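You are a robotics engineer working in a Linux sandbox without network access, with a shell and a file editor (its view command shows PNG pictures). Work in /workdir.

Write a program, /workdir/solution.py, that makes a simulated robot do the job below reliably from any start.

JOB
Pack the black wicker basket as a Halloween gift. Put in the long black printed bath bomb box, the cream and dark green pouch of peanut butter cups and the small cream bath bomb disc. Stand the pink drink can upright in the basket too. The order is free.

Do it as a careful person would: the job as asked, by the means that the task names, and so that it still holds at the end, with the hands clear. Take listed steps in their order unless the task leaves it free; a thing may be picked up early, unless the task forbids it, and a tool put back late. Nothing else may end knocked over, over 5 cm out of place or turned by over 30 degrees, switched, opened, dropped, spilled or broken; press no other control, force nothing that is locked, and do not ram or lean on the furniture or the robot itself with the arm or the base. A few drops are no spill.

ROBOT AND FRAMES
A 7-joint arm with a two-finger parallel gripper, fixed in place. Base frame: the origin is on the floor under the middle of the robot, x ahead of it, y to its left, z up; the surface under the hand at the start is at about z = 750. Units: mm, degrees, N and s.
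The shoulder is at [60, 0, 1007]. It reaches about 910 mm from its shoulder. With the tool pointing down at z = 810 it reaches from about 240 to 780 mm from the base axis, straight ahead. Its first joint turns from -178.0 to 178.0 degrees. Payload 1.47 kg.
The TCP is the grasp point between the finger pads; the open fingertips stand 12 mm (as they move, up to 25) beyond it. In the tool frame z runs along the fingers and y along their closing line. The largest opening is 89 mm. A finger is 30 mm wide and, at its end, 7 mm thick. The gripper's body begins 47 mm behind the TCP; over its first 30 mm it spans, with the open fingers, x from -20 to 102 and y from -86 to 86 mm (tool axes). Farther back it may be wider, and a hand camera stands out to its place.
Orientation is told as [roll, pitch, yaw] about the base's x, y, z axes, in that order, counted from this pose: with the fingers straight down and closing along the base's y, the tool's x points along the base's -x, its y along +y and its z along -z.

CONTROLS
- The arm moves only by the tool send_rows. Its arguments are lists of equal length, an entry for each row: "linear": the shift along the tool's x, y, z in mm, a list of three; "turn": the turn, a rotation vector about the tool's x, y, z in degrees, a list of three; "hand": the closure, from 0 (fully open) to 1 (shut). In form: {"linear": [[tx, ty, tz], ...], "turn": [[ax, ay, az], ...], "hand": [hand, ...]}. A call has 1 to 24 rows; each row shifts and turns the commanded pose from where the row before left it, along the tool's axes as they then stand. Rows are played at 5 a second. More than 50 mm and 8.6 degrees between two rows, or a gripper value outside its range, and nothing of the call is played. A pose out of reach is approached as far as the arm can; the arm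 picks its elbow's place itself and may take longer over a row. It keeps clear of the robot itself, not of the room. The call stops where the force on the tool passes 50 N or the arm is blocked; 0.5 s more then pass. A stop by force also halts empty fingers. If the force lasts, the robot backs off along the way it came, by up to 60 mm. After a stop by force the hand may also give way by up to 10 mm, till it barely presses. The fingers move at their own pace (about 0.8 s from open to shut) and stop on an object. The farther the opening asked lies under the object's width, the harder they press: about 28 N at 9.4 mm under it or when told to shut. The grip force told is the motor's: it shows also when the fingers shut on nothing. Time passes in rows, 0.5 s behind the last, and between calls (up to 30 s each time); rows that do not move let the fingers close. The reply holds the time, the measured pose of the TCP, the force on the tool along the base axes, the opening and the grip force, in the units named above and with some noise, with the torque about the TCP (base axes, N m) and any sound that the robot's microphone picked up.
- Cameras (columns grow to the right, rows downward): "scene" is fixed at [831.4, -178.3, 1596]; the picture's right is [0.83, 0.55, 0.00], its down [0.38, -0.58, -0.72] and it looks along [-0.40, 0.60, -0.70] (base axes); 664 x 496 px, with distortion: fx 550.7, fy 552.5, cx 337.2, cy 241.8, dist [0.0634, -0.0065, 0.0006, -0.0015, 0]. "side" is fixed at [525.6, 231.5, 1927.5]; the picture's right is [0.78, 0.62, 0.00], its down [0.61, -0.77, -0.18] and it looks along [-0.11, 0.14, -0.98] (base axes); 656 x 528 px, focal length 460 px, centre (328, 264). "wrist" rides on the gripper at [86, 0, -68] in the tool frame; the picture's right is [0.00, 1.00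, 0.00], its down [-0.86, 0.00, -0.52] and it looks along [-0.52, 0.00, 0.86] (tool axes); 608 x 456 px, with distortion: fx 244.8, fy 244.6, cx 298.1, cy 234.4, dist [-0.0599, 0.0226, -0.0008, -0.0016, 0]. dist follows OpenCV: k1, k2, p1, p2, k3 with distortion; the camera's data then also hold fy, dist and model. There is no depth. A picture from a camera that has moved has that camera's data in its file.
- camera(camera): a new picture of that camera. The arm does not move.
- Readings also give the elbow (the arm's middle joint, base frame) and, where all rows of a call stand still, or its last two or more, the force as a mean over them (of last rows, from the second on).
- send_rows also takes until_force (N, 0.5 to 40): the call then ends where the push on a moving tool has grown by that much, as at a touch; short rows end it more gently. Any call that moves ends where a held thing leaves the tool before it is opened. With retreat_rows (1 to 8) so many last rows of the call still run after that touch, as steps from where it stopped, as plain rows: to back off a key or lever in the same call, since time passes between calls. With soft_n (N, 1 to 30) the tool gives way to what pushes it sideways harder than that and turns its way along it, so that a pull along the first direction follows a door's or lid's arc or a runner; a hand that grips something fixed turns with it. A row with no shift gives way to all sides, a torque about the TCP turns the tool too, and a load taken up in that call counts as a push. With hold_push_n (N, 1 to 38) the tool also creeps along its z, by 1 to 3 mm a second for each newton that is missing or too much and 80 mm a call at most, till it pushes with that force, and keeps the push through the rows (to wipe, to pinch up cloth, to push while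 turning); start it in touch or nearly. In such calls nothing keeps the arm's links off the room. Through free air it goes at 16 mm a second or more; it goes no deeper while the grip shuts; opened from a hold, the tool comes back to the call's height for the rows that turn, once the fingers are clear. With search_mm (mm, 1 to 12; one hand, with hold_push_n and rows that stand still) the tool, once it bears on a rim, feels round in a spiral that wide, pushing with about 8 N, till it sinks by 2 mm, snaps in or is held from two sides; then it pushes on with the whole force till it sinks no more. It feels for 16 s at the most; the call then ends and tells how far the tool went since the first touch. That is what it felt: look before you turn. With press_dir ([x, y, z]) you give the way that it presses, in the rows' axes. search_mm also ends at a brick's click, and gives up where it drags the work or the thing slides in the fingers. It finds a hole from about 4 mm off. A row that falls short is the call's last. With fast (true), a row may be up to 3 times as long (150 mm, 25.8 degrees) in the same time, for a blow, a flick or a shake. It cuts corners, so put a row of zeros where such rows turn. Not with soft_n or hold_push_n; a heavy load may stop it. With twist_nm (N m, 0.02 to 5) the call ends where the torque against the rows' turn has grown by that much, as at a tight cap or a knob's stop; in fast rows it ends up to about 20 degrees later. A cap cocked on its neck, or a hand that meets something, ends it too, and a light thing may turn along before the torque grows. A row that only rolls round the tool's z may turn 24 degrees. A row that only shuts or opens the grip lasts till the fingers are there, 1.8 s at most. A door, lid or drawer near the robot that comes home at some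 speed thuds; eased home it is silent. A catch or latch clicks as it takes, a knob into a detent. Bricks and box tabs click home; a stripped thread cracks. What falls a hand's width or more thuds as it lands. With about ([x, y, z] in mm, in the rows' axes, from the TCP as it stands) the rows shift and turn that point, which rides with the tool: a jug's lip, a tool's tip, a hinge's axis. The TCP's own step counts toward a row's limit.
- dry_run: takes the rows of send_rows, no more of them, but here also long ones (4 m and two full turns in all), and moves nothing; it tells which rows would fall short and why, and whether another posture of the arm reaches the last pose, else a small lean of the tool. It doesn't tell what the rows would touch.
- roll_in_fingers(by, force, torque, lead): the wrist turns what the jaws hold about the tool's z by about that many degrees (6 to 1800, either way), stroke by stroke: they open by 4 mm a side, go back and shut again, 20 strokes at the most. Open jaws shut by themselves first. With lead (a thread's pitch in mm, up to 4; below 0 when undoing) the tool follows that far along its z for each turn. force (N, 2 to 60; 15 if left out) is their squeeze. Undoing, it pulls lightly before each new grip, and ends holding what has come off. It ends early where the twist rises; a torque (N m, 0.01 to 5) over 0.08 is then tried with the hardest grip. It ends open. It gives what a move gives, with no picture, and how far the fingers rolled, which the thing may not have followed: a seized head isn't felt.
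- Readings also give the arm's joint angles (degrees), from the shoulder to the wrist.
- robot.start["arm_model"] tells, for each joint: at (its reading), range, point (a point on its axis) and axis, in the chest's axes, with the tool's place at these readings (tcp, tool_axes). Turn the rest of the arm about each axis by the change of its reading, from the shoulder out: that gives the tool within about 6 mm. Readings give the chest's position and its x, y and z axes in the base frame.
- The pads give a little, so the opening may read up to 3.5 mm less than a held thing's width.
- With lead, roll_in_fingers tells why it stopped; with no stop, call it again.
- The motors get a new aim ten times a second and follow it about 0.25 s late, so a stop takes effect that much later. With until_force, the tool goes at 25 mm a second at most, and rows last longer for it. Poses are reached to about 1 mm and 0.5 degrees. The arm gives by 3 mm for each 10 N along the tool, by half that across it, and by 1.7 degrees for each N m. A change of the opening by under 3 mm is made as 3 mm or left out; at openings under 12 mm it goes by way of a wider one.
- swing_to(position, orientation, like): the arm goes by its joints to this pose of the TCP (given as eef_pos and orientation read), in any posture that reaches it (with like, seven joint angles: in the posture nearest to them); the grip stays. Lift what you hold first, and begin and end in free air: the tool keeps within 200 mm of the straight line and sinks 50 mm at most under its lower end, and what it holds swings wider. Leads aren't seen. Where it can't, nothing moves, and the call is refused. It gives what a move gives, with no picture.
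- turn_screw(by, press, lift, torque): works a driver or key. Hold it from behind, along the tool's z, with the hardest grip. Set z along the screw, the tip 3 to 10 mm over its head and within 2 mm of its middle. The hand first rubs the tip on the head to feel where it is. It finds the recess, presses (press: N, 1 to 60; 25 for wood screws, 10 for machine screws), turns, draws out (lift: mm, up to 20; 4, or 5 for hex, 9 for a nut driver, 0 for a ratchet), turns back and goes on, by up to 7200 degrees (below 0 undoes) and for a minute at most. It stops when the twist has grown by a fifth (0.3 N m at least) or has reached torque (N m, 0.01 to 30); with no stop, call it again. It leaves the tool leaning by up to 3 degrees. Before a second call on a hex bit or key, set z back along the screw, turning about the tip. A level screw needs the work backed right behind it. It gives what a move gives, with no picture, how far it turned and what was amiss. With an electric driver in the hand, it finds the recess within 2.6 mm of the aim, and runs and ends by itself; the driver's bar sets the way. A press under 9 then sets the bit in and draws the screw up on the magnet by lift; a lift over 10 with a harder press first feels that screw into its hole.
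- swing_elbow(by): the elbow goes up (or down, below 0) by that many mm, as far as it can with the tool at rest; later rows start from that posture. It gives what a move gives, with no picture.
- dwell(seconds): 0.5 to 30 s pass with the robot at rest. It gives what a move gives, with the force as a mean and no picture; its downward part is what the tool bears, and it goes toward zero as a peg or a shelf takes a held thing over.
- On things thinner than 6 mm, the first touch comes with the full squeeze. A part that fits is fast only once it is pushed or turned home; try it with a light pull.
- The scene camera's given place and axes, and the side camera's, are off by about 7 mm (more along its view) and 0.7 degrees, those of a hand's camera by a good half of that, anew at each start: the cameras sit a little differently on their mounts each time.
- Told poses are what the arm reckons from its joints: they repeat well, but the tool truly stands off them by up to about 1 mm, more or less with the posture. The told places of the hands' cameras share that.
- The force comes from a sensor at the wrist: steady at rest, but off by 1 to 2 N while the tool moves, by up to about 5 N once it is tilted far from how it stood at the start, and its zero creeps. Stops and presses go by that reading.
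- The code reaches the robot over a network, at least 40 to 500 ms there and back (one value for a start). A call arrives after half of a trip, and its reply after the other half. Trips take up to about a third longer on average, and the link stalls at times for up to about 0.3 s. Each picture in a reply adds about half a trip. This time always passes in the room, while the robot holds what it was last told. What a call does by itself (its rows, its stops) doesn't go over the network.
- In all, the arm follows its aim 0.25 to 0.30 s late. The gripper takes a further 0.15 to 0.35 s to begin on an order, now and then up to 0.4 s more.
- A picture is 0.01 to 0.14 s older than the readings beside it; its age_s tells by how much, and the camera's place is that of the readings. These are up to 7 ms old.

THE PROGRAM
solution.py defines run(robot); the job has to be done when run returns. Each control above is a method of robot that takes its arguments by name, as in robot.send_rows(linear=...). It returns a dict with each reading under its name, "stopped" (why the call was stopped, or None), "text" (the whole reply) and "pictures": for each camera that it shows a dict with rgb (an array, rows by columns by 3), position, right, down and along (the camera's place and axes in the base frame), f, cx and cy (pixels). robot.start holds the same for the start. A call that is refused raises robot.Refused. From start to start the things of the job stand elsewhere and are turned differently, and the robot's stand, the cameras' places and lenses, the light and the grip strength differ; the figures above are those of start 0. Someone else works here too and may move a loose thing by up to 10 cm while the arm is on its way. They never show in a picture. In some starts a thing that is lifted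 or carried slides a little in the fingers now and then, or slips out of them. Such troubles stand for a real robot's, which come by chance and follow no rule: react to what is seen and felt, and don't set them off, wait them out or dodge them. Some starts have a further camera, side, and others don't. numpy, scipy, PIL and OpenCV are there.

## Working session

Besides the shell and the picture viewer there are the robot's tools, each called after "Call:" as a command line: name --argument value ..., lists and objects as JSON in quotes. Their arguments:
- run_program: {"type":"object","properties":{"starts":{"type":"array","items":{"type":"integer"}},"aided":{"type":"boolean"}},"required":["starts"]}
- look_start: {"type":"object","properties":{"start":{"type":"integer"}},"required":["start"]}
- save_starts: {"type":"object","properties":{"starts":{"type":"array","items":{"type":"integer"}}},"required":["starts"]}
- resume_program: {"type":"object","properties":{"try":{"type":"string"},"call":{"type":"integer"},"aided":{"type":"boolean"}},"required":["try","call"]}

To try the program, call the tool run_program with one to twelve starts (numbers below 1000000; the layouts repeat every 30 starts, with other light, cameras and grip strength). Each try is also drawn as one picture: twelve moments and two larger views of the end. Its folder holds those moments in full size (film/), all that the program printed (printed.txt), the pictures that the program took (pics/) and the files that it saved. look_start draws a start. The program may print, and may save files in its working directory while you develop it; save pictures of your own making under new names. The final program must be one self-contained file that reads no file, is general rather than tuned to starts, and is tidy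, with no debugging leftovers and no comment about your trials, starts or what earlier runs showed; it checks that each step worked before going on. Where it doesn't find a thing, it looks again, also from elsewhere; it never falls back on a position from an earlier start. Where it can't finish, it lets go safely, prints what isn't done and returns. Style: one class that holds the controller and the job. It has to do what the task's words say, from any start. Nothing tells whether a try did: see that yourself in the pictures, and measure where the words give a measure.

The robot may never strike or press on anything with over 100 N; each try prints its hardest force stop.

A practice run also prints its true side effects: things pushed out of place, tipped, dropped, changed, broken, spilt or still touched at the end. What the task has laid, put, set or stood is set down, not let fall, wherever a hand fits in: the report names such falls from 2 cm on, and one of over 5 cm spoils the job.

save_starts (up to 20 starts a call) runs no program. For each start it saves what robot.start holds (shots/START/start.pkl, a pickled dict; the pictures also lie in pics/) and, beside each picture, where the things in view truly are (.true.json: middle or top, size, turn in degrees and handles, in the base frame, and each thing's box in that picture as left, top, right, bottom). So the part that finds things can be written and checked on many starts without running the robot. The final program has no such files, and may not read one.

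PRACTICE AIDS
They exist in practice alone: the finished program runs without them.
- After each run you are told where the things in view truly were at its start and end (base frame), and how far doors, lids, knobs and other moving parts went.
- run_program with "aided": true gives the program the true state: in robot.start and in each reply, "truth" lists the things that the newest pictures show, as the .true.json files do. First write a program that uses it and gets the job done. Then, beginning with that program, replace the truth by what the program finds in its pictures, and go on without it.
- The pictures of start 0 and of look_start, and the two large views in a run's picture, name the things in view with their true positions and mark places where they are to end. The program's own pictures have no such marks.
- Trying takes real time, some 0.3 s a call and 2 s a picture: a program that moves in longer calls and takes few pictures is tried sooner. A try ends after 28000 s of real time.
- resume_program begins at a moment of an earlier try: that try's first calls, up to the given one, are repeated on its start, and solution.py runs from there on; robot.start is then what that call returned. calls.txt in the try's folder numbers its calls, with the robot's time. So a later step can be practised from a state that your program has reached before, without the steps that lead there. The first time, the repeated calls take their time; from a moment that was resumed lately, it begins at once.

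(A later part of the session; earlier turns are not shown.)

Call:
run_program --starts '[470,471,472,473,474,475,476,477,478,479,480,481]' --aided false

```text
start 470: the program ran to its end; ended at 284 s after 129 calls; force stops 0; side effects: none; picture: runs/080_start470/film.png
truly, at the start (base frame, mm): black bath bomb box middle [730.0, 435.0, 804.0], turned 107.0 degrees; boo basket middle [484.0, 244.0, 846.0], turned 135.0 degrees; pouch of peanut butter cups middle [845.0, 55.0, 847.0], turned -56.0 degrees; drink can middle [316.0, 480.0, 807.0], turned -24.0 degrees; basket top [484.0, 244.0, 756.0], turned 135.0 degrees; bath bomb disc middle [210.0, 575.0, 773.0], turned 126.0 degrees
truly, at the end (base frame, mm): black bath bomb box middle [470.0, 233.0, 810.0], turned -54.0 degrees; boo basket middle [484.0, 244.0, 846.0], turned 135.0 degrees; pouch of peanut butter cups middle [565.0, 210.0, 851.0]; drink can middle [484.0, 326.0, 813.0], turned 6.0 degrees; basket top [484.0, 244.0, 756.0], turned 135.0 degrees; bath bomb disc middle [394.0, 253.0, 779.0], turned -45.0 degrees; bath bomb box flap middle [545.0, 131.0, 809.0], turned to 0.0 degrees (shut 0.0, open 150.0)
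truly, parts that move: ink pad lid turns from 0 (shut) to 180 (open) degrees: 180 at the start, 180 to 180 on the way, 180 at the end; bath bomb box flap turns from 0 (shut) to 150 (open) degrees: 0 at the start, 0 to 0 on the way, 0 at the end; pumpkin lamp button slides from 0 (shut) to 2 (open) mm: -0 at the start, -0 to -0 on the way, -0 at the end
The basket is packed.

start 471: the program ran to its end; ended at 342 s after 162 calls; force stops 0; side effects: none; picture: runs/080_start471/film.png
truly, at the start (base frame, mm): black bath bomb box middle [628.0, -604.0, 804.0], turned -179.0 degrees; boo basket middle [350.0, -449.0, 846.0], turned 45.0 degrees; pouch of peanut butter cups middle [211.0, -751.0, 847.0], turned 53.0 degrees; drink can middle [641.0, -365.0, 807.0], turned -158.0 degrees; basket top [350.0, -449.0, 756.0], turned 45.0 degrees; bath bomb disc middle [566.0, -144.0, 773.0], turned 177.0 degrees
truly, at the end (base frame, mm): black bath bomb box middle [349.0, -429.0, 810.0], turned -144.0 degrees; boo basket middle [350.0, -449.0, 846.0], turned 45.0 degrees; pouch of peanut butter cups middle [324.0, -543.0, 851.0]; drink can middle [436.0, -448.0, 813.0], turned 172.0 degrees; basket top [350.0, -449.0, 756.0], turned 45.0 degrees; bath bomb disc middle [367.0, -342.0, 779.0], turned 135.0 degrees; bath bomb box flap middle [247.0, -504.0, 809.0], turned to 0.0 degrees (shut 0.0, open 150.0)
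truly, parts that move: bath bomb box flap turns from 0 (shut) to 150 (open) degrees: 0 at the start, 0 to 0 on the way, 0 at the end; ink pad lid turns from 0 (shut) to 180 (open) degrees: 180 at the start, 180 to 180 on the way, 180 at the end
Setback: the drink can is not where it was.
The basket is packed.

start 472: the program ran to its end; ended at 265 s after 128 calls; force stops 0; side effects: none; picture: runs/080_start472/film.png
truly, at the start (base frame, mm): black bath bomb box middle [832.0, -59.0, 804.0], turned 135.0 degrees; boo basket middle [415.0, -120.0, 846.0], turned 90.0 degrees; pouch of peanut butter cups middle [512.0, -436.0, 847.0], turned 87.0 degrees; drink can middle [743.0, 125.0, 807.0], turned -53.0 degrees; basket top [415.0, -120.0, 756.0], turned 90.0 degrees; bath bomb disc middle [352.0, 228.0, 773.0], turned 119.0 degrees
truly, at the end (base frame, mm): black bath bomb box middle [397.0, -121.0, 810.0], turned 81.0 degrees; boo basket middle [415.0, -120.0, 846.0], turned 90.0 degrees; pouch of peanut butter cups middle [456.0, -188.0, 851.0]; drink can middle [475.0, -54.0, 813.0], turned -82.0 degrees; basket top [415.0, -120.0, 756.0], turned 90.0 degrees; bath bomb disc middle [350.0, -34.0, 779.0], turned 0.0 degrees; bath bomb box flap middle [417.0, 4.0, 809.0], turned to 0.0 degrees (shut 0.0, open 150.0)
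truly, parts that move: bath bomb box flap turns from 0 (shut) to 150 (open) degrees: 0 at the start, 0 to 0 on the way, 0 at the end; ink pad lid turns from 0 (shut) to 180 (open) degrees: 180 at the start, 180 to 180 on the way, 180 at the end
The basket is packed.

start 473: the program ran to its end; ended at 303 s after 128 calls; force stops 0; side effects: none; picture: runs/080_start473/film.png
truly, at the start (base frame, mm): black bath bomb box middle [609.0, 571.0, 804.0], turned 37.0 degrees; boo basket middle [449.0, 279.0, 846.0], turned 135.0 degrees; pouch of peanut butter cups middle [810.0, 62.0, 847.0], turned -10.0 degrees; drink can middle [281.0, 544.0, 807.0], turned 129.0 degrees; basket top [449.0, 279.0, 756.0], turned 135.0 degrees; bath bomb disc middle [96.0, 649.0, 773.0], turned -28.0 degrees; pouch of crispy chocolates middle [201.0, 718.0, 845.0], turned 123.0 degrees
truly, at the end (base frame, mm): black bath bomb box middle [436.0, 269.0, 810.0], turned -53.0 degrees; boo basket middle [449.0, 279.0, 846.0], turned 135.0 degrees; pouch of peanut butter cups middle [542.0, 266.0, 851.0]; drink can middle [447.0, 369.0, 813.0], turned 70.0 degrees; basket top [449.0, 279.0, 756.0], turned 135.0 degrees; bath bomb disc middle [344.0, 292.0, 779.0], turned 45.0 degrees; bath bomb box flap middle [512.0, 168.0, 809.0], turned to 0.0 degrees (shut 0.0, open 150.0)
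truly, parts that move: ink pad lid turns from 0 (shut) to 180 (open) degrees: 180 at the start, 180 to 180 on the way, 180 at the end; bath bomb box flap turns from 0 (shut) to 150 (open) degrees: 0 at the start, 0 to 0 on the way, 0 at the end; pumpkin lamp button slides from 0 (shut) to 2 (open) mm: -0 at the start, -0 to -0 on the way, -0 at the end
The basket is packed.

start 474: the program ran to its end; ended at 426 s after 188 calls; force stops 0; side effects: peanut pouch was dropped, not set down; pouch of peanut butter cups was let fall 23 cm into its place; picture: runs/080_start474/film.png
truly, at the start (base frame, mm): black bath bomb box middle [646.0, 460.0, 804.0], turned 178.0 degrees; boo basket middle [414.0, 244.0, 846.0], turned 135.0 degrees; pouch of peanut butter cups middle [760.0, 51.0, 847.0], turned -74.0 degrees; drink can middle [95.0, 544.0, 807.0], turned -67.0 degrees; basket top [414.0, 244.0, 756.0], turned 135.0 degrees; bath bomb disc middle [276.0, 585.0, 773.0], turned -17.0 degrees
truly, at the end (base frame, mm): black bath bomb box middle [385.0, 241.0, 810.0], turned 127.0 degrees; boo basket middle [414.0, 244.0, 846.0], turned 135.0 degrees; pouch of peanut butter cups middle [519.0, 253.0, 832.0]; drink can middle [412.0, 331.0, 813.0], turned -111.0 degrees; basket top [414.0, 244.0, 756.0], turned 135.0 degrees; bath bomb disc middle [310.0, 260.0, 779.0], turned 45.0 degrees; bath bomb box flap middle [308.0, 341.0, 809.0], turned to 0.0 degrees (shut 0.0, open 150.0)
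truly, parts that move: bath bomb box flap turns from 0 (shut) to 150 (open) degrees: 0 at the start, 0 to 0 on the way, 0 at the end; ink pad lid turns from 0 (shut) to 180 (open) degrees: 180 at the start, 180 to 180 on the way, 180 at the end
Setback: stopped in row 1: the held thing left the tool; the commanded pose is now the measured one.
Setback: stopped in row 14: the held thing left the tool; the commanded pose is now the measured one.
Setback: the pouch of peanut butter cups may have fallen into the basket, but cannot be gripped there.
Not done: the pouch of peanut butter cups fell and could not be picked up again.

start 475: the program ran to its end; ended at 268 s after 128 calls; force stops 0; side effects: none; picture: runs/080_start475/film.png
truly, at the start (base frame, mm): black bath bomb box middle [660.0, 538.0, 804.0], turned 30.0 degrees; boo basket middle [414.0, 315.0, 846.0], turned 135.0 degrees; pouch of peanut butter cups middle [707.0, 178.0, 847.0], turned 83.0 degrees; drink can middle [421.0, 742.0, 807.0], turned 102.0 degrees; basket top [414.0, 315.0, 756.0], turned 135.0 degrees; bath bomb disc middle [216.0, 512.0, 773.0], turned -39.0 degrees
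truly, at the end (base frame, mm): black bath bomb box middle [413.0, 291.0, 810.0], turned 126.0 degrees; boo basket middle [414.0, 315.0, 846.0], turned 135.0 degrees; pouch of peanut butter cups middle [495.0, 316.0, 851.0]; drink can middle [407.0, 408.0, 813.0], turned 87.0 degrees; basket top [414.0, 315.0, 756.0], turned 135.0 degrees; bath bomb disc middle [308.0, 340.0, 779.0], turned -165.0 degrees; bath bomb box flap middle [339.0, 393.0, 809.0], turned to 0.0 degrees (shut 0.0, open 150.0)
truly, parts that move: ink pad lid turns from 0 (shut) to 180 (open) degrees: 180 at the start, 180 to 180 on the way, 180 at the end; bath bomb box flap turns from 0 (shut) to 150 (open) degrees: 0 at the start, 0 to 0 on the way, 0 at the end
The basket is packed.

start 476: the program ran to its end; ended at 505 s after 219 calls; force stops 0; side effects: none; picture: runs/080_start476/film.png
truly, at the start (base frame, mm): black bath bomb box middle [603.0, 513.0, 804.0], turned -84.0 degrees; boo basket middle [414.0, 244.0, 846.0], turned 135.0 degrees; pouch of peanut butter cups middle [750.0, 77.0, 847.0], turned -19.0 degrees; drink can middle [231.0, 480.0, 807.0], turned -148.0 degrees; basket top [414.0, 244.0, 756.0], turned 135.0 degrees; bath bomb disc middle [149.0, 558.0, 773.0], turned 153.0 degrees
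truly, at the end (base frame, mm): black bath bomb box middle [391.0, 230.0, 810.0], turned -56.0 degrees; boo basket middle [414.0, 244.0, 846.0], turned 135.0 degrees; pouch of peanut butter cups middle [453.0, 225.0, 851.0]; drink can middle [414.0, 332.0, 813.0], turned -173.0 degrees; basket top [414.0, 244.0, 756.0], turned 135.0 degrees; bath bomb disc middle [305.0, 277.0, 779.0], turned -16.0 degrees; bath bomb box flap middle [462.0, 124.0, 809.0], turned to 0.0 degrees (shut 0.0, open 150.0)
truly, parts that move: bath bomb box flap turns from 0 (shut) to 150 (open) degrees: 0 at the start, 0 to 0 on the way, 0 at the end; ink pad lid turns from 0 (shut) to 180 (open) degrees: 180 at the start, 180 to 180 on the way, 180 at the end; kitchen scale tare button slides from 0 (shut) to 2 (open) mm: -0 at the start, -0 to -0 on the way, -0 at the end
Setback: the drink can is not where it was.
Setback: the drink can had to be moved on the table first.
The basket is packed.

start 477: the program ran to its end; ended at 688 s after 292 calls; force stops 0; side effects: none; picture: runs/080_start477/film.png
truly, at the start (base frame, mm): black bath bomb box middle [696.0, 176.0, 804.0], turned -114.0 degrees; boo basket middle [415.0, 80.0, 846.0], turned 90.0 degrees; pouch of peanut butter cups middle [571.0, -295.0, 847.0], turned 21.0 degrees; drink can middle [461.0, 367.0, 807.0], turned -90.0 degrees; basket top [415.0, 80.0, 756.0], turned 90.0 degrees; bath bomb disc middle [593.0, 356.0, 773.0], turned -44.0 degrees
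truly, at the end (base frame, mm): black bath bomb box middle [399.0, 92.0, 810.0], turned -99.0 degrees; boo basket middle [415.0, 80.0, 846.0], turned 90.0 degrees; pouch of peanut butter cups middle [461.0, 18.0, 851.0]; drink can middle [473.0, 154.0, 813.0], turned 31.0 degrees; basket top [415.0, 80.0, 756.0], turned 90.0 degrees; bath bomb disc middle [350.0, 157.0, 764.0], turned -135.0 degrees; bath bomb box flap middle [378.0, -33.0, 809.0], turned to 0.0 degrees (shut 0.0, open 150.0)
truly, parts that move: bath bomb box flap turns from 0 (shut) to 150 (open) degrees: 0 at the start, 0 to 0 on the way, 0 at the end; pumpkin lamp button slides from 0 (shut) to 2 (open) mm: -0 at the start, -0 to -0 on the way, -0 at the end; ink pad lid turns from 0 (shut) to 180 (open) degrees: 180 at the start, 180 to 180 on the way, 180 at the end
Setback: stopped in row 9: the held thing left the tool; the commanded pose is now the measured one.
Setback: stopped in row 11: the held thing left the tool; the commanded pose is now the measured one.
Setback: stopped in row 9: the held thing left the tool; the commanded pose is now the measured one.
Setback: stopped in row 10: the held thing left the tool; the commanded pose is now the measured one.
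The basket is packed.

start 478: the program ran to its end; ended at 295 s after 127 calls; force stops 0; side effects: none; picture: runs/080_start478/film.png
truly, at the start (base frame, mm): black bath bomb box middle [585.0, 540.0, 804.0], turned -14.0 degrees; boo basket middle [414.0, 315.0, 846.0], turned 135.0 degrees; pouch of peanut butter cups middle [830.0, 231.0, 847.0], turned -169.0 degrees; drink can middle [230.0, 583.0, 807.0], turned 16.0 degrees; basket top [414.0, 315.0, 756.0], turned 135.0 degrees; bath bomb disc middle [133.0, 614.0, 773.0], turned 64.0 degrees
truly, at the end (base frame, mm): black bath bomb box middle [401.0, 303.0, 810.0], turned -54.0 degrees; boo basket middle [414.0, 315.0, 846.0], turned 135.0 degrees; pouch of peanut butter cups middle [500.0, 307.0, 851.0]; drink can middle [412.0, 402.0, 813.0], turned -29.0 degrees; basket top [414.0, 315.0, 756.0], turned 135.0 degrees; bath bomb disc middle [312.0, 333.0, 779.0], turned -136.0 degrees; bath bomb box flap middle [476.0, 201.0, 809.0], turned to 0.0 degrees (shut 0.0, open 150.0)
truly, parts that move: bath bomb box flap turns from 0 (shut) to 150 (open) degrees: 0 at the start, 0 to 0 on the way, 0 at the end; ink pad lid turns from 0 (shut) to 180 (open) degrees: 180 at the start, 180 to 180 on the way, 180 at the end
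The basket is packed.

start 479: the program ran to its end; ended at 340 s after 164 calls; force stops 0; side effects: none; picture: runs/080_start479/film.png
truly, at the start (base frame, mm): black bath bomb box middle [801.0, 169.0, 804.0], turned -42.0 degrees; boo basket middle [415.0, 80.0, 846.0], turned 90.0 degrees; pouch of peanut butter cups middle [528.0, -421.0, 847.0], turned 98.0 degrees; drink can middle [304.0, 322.0, 807.0], turned -3.0 degrees; basket top [415.0, 80.0, 756.0], turned 90.0 degrees; bath bomb disc middle [517.0, 405.0, 773.0], turned 39.0 degrees
truly, at the end (base frame, mm): black bath bomb box middle [400.0, 67.0, 810.0], turned -99.0 degrees; boo basket middle [415.0, 80.0, 846.0], turned 90.0 degrees; pouch of peanut butter cups middle [476.0, 5.0, 851.0]; drink can middle [475.0, 153.0, 813.0], turned 67.0 degrees; basket top [415.0, 80.0, 756.0], turned 90.0 degrees; bath bomb disc middle [370.0, 178.0, 779.0], turned -90.0 degrees
truly, parts that move: pumpkin lamp button slides from 0 (shut) to 2 (open) mm: -0 at the start, -0 to -0 on the way, -0 at the end; bath bomb box flap turns from 0 (shut) to 150 (open) degrees: 0 at the start, 0 to 0 on the way, 0 at the end; ink pad lid turns from 0 (shut) to 180 (open) degrees: 180 at the start, 180 to 180 on the way, 180 at the end
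Setback: the drink can is not where it was.
The basket is packed.

start 480: the program ran to its end; ended at 269 s after 129 calls; force stops 0; side effects: none; picture: runs/080_start480/film.png
truly, at the start (base frame, mm): black bath bomb box middle [653.0, 571.0, 804.0], turned -157.0 degrees; boo basket middle [449.0, 350.0, 846.0], turned 135.0 degrees; pouch of peanut butter cups middle [696.0, 200.0, 847.0], turned 36.0 degrees; drink can middle [434.0, 744.0, 807.0], turned 10.0 degrees; basket top [449.0, 350.0, 756.0], turned 135.0 degrees; bath bomb disc middle [130.0, 675.0, 773.0], turned 111.0 degrees
truly, at the end (base frame, mm): black bath bomb box middle [432.0, 338.0, 810.0], turned -54.0 degrees; boo basket middle [449.0, 350.0, 846.0], turned 135.0 degrees; pouch of peanut butter cups middle [527.0, 333.0, 851.0]; drink can middle [444.0, 444.0, 813.0], turned -5.0 degrees; basket top [449.0, 350.0, 756.0], turned 135.0 degrees; bath bomb disc middle [342.0, 366.0, 779.0], turned -120.0 degrees; bath bomb box flap middle [506.0, 235.0, 809.0], turned to 0.0 degrees (shut 0.0, open 150.0)
truly, parts that move: bath bomb box flap turns from 0 (shut) to 150 (open) degrees: 0 at the start, 0 to 0 on the way, 0 at the end; ink pad lid turns from 0 (shut) to 180 (open) degrees: 180 at the start, 180 to 180 on the way, 180 at the end; kitchen scale tare button slides from 0 (shut) to 2 (open) mm: -0 at the start, -0 to -0 on the way, -0 at the end; pumpkin lamp button slides from 0 (shut) to 2 (open) mm: -0 at the start, -0 to -0 on the way, -0 at the end
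The basket is packed.

start 481: the program ran to its end; ended at 294 s after 130 calls; force stops 0; side effects: none; picture: runs/080_start481/film.png
truly, at the start (base frame, mm): black bath bomb box middle [706.0, -207.0, 804.0], turned 104.0 degrees; boo basket middle [465.0, -170.0, 846.0], turned 90.0 degrees; pouch of peanut butter cups middle [616.0, -646.0, 847.0], turned 56.0 degrees; drink can middle [716.0, 159.0, 807.0], turned -104.0 degrees; basket top [465.0, -170.0, 756.0], turned 90.0 degrees; bath bomb disc middle [582.0, 158.0, 773.0], turned -148.0 degrees
truly, at the end (base frame, mm): black bath bomb box middle [446.0, -175.0, 810.0], turned -99.0 degrees; boo basket middle [465.0, -170.0, 846.0], turned 90.0 degrees; pouch of peanut butter cups middle [533.0, -214.0, 848.0]; drink can middle [519.0, -110.0, 813.0], turned 91.0 degrees; basket top [465.0, -170.0, 756.0], turned 90.0 degrees; bath bomb disc middle [420.0, -72.0, 779.0], turned 90.0 degrees; bath bomb box flap middle [426.0, -300.0, 809.0], turned to -0.0 degrees (shut 0.0, open 150.0)
truly, parts that move: bath bomb box flap turns from 0 (shut) to 150 (open) degrees: 0 at the start, 0 to 0 on the way, -0 at the end; ink pad lid turns from 0 (shut) to 180 (open) degrees: 180 at the start, 180 to 180 on the way, 180 at the end; pumpkin lamp button slides from 0 (shut) to 2 (open) mm: -0 at the start, -0 to -0 on the way, -0 at the end
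The basket is packed.
```

```bash
cd /workdir && python3 - <<'E'
from PIL import Image, ImageDraw
ims=[]
for k in range(470,482):
    im=Image.open(f'runs/080_start{k}/film.png').convert('RGB').crop((690,600,1230,1000))
    ImageDraw.Draw(im).text((5,385),str(k),fill=(255,0,0))
    ims.append(im)
M=Image.new('RGB',(540*4,400*3))
for i,im in enumerate(ims): M.paste(im,((i%4)*540,(i//4)*400))
M.save('m080.png')
E
sed -n 100,190p runs/080_start474/calls.txt | tr '\n' ';'; echo; ls runs/080_start474/pics | grep png | tail -48 | tr '\n' ' '
```

```text
100 242.9 s camera;101 249.2 s swing_to;102 250.2 s send_rows;103 252.7 s send_rows;104 252.9 s camera;105 256.3 s send_rows;106 256.6 s camera;107 259.7 s send_rows;108 260.0 s camera;109 260.5 s camera;110 262.8 s send_rows;111 264.5 s send_rows;112 270.0 s send_rows;113 270.3 s camera;114 271.9 s dwell;115 279.9 s send_rows;116 285.6 s send_rows;117 286.4 s send_rows;118 288.2 s dwell;119 292.3 s send_rows;120 294.3 s send_rows;121 297.3 s swing_to;122 297.6 s camera;123 298.1 s camera;124 300.3 s swing_to;125 300.6 s camera;126 302.6 s swing_to;127 302.9 s camera;128 305.0 s swing_to;129 305.3 s camera;130 305.8 s camera;131 307.9 s swing_to;132 308.2 s camera;133 310.9 s swing_to;134 311.2 s camera;135 313.2 s swing_to;136 313.5 s camera;137 315.4 s swing_to;138 315.7 s camera;139 319.1 s swing_to;140 319.4 s camera;141 324.6 s swing_to;142 324.9 s camera;143 331.8 s swing_to;144 332.1 s camera;145 337.2 s swing_to;146 337.5 s camera;147 345.0 s swing_to;148 346.1 s send_rows;149 348.1 s send_rows;150 348.4 s camera;151 351.9 s send_rows;152 352.2 s camera;153 355.2 s send_rows;154 355.5 s camera;155 356.0 s camera;156 358.3 s send_rows;157 360.8 s send_rows;158 366.5 s send_rows;159 370.0 s send_rows;160 371.8 s dwell;161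 373.8 s send_rows;162 376.4 s swing_to;163 376.7 s camera;164 377.2 s camera;165 380.1 s swing_to;166 380.4 s camera;167 383.2 s swing_to;168 383.5 s camera;169 385.5 s swing_to;170 385.8 s camera;171 386.3 s camera;172 388.6 s swing_to;173 388.9 s camera;174 391.6 s swing_to;175 391.9 s camera;176 394.6 s swing_to;177 394.9 s camera;178 396.8 s swing_to;179 397.1 s camera;180 401.1 s swing_to;181 401.4 s camera;182 406.6 s swing_to;183 406.9 s camera;184 413.2 s swing_to;185 413.5 s camera;186 418.6 s swing_to;187 418.9 s camera;188 425.7 s send_rows;
073_scene.png 078_scene.png 090_wrist.png 093_wrist.png 098_wrist.png 100_wrist.png 103_wrist.png 104_scene.png 110_scene.png 122_wrist.png 124_wrist.png 129_wrist.png 131_wrist.png 133_wrist.png 134_scene.png 138_scene.png 148_wrist.png 149_scene.png 151_wrist.png 153_wrist.png 155_wrist.png 156_scene.png 158_wrist.png 160_wrist.png 162_wrist.png 164_wrist.png 166_wrist.png 169_wrist.png 171_wrist.png 173_wrist.png 178_wrist.png 180_wrist.png 182_wrist.png 183_scene.png 192_wrist.png 193_scene.png 195_wrist.png 197_wrist.png 199_wrist.png 200_scene.png 202_wrist.png 204_wrist.png 206_wrist.png 208_wrist.png 210_wrist.png 213_wrist.png 215_wrist.png 217_wrist.png 
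```

View /workdir/m080.png

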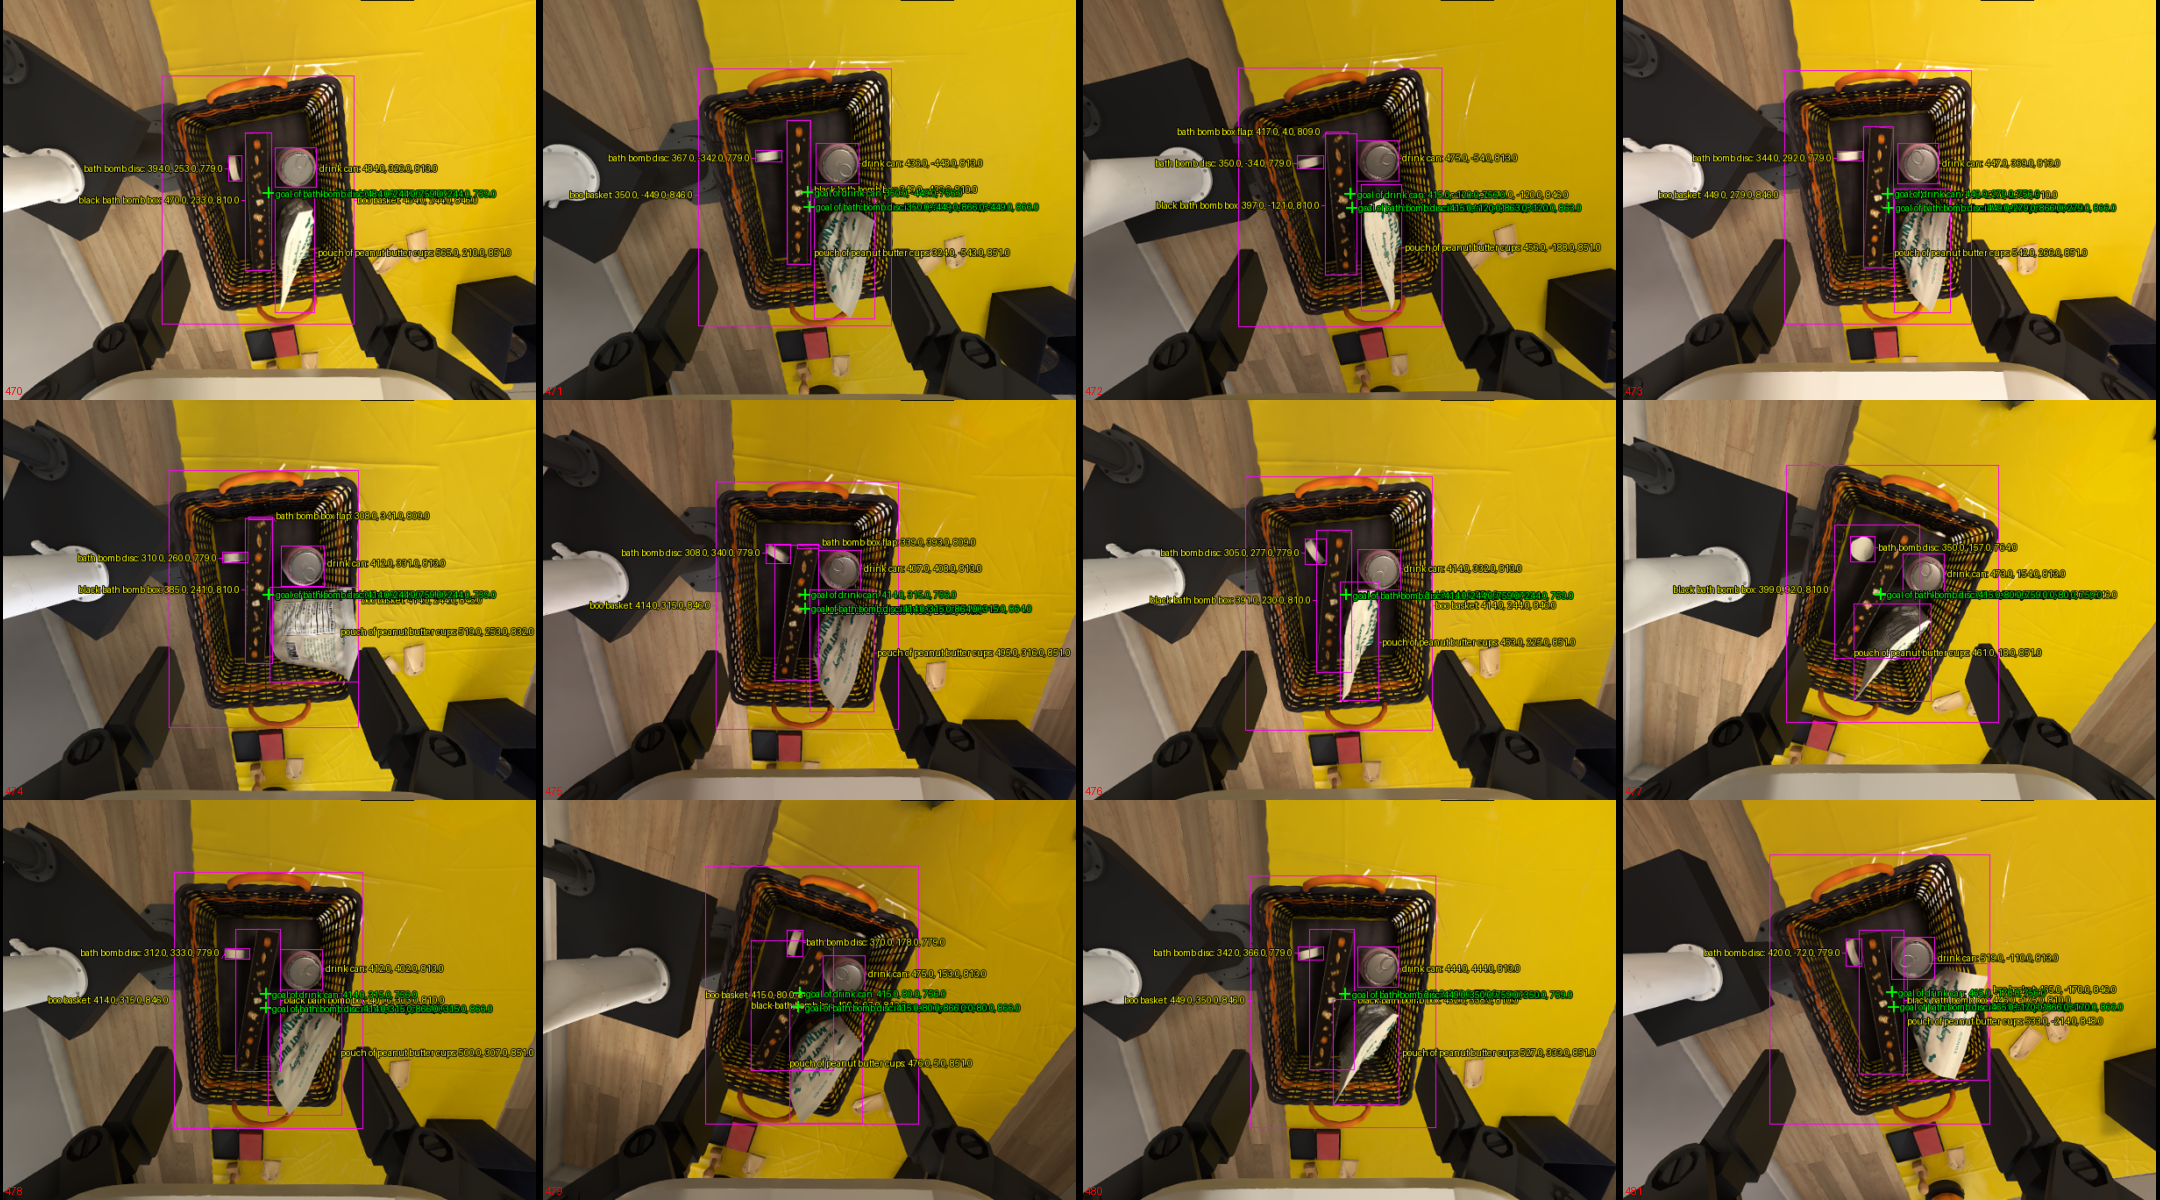

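View /workdir/runs/080_start474/film.png

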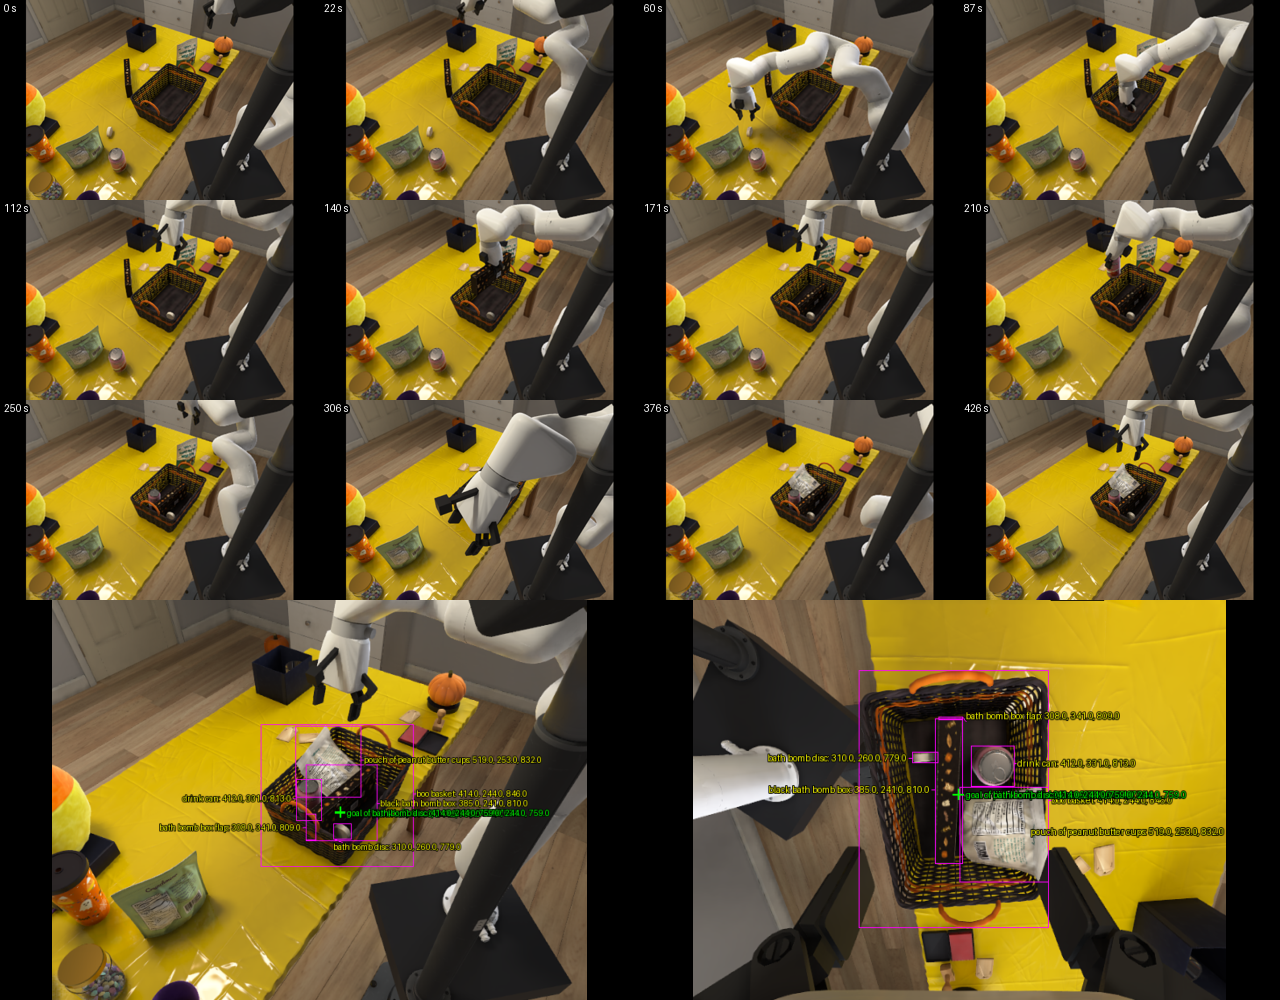

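```bash
cd /workdir && cmp solution.py runs/080_start481/solution.py && echo "identical to tested file"; grep -n "^import\|^from" solution.py; grep -nic "truth\|pickle\|imwrite\|open(" solution.py
```

```text
identical to tested file
8:import contextlib
9:import itertools
10:from collections import Counter
11:from types import SimpleNamespace as Record
13:import cv2
14:import numpy as np
15:from scipy.optimize import least_squares
16:from scipy.spatial import ConvexHull
17:from scipy.spatial.transform import Rotation
0
```

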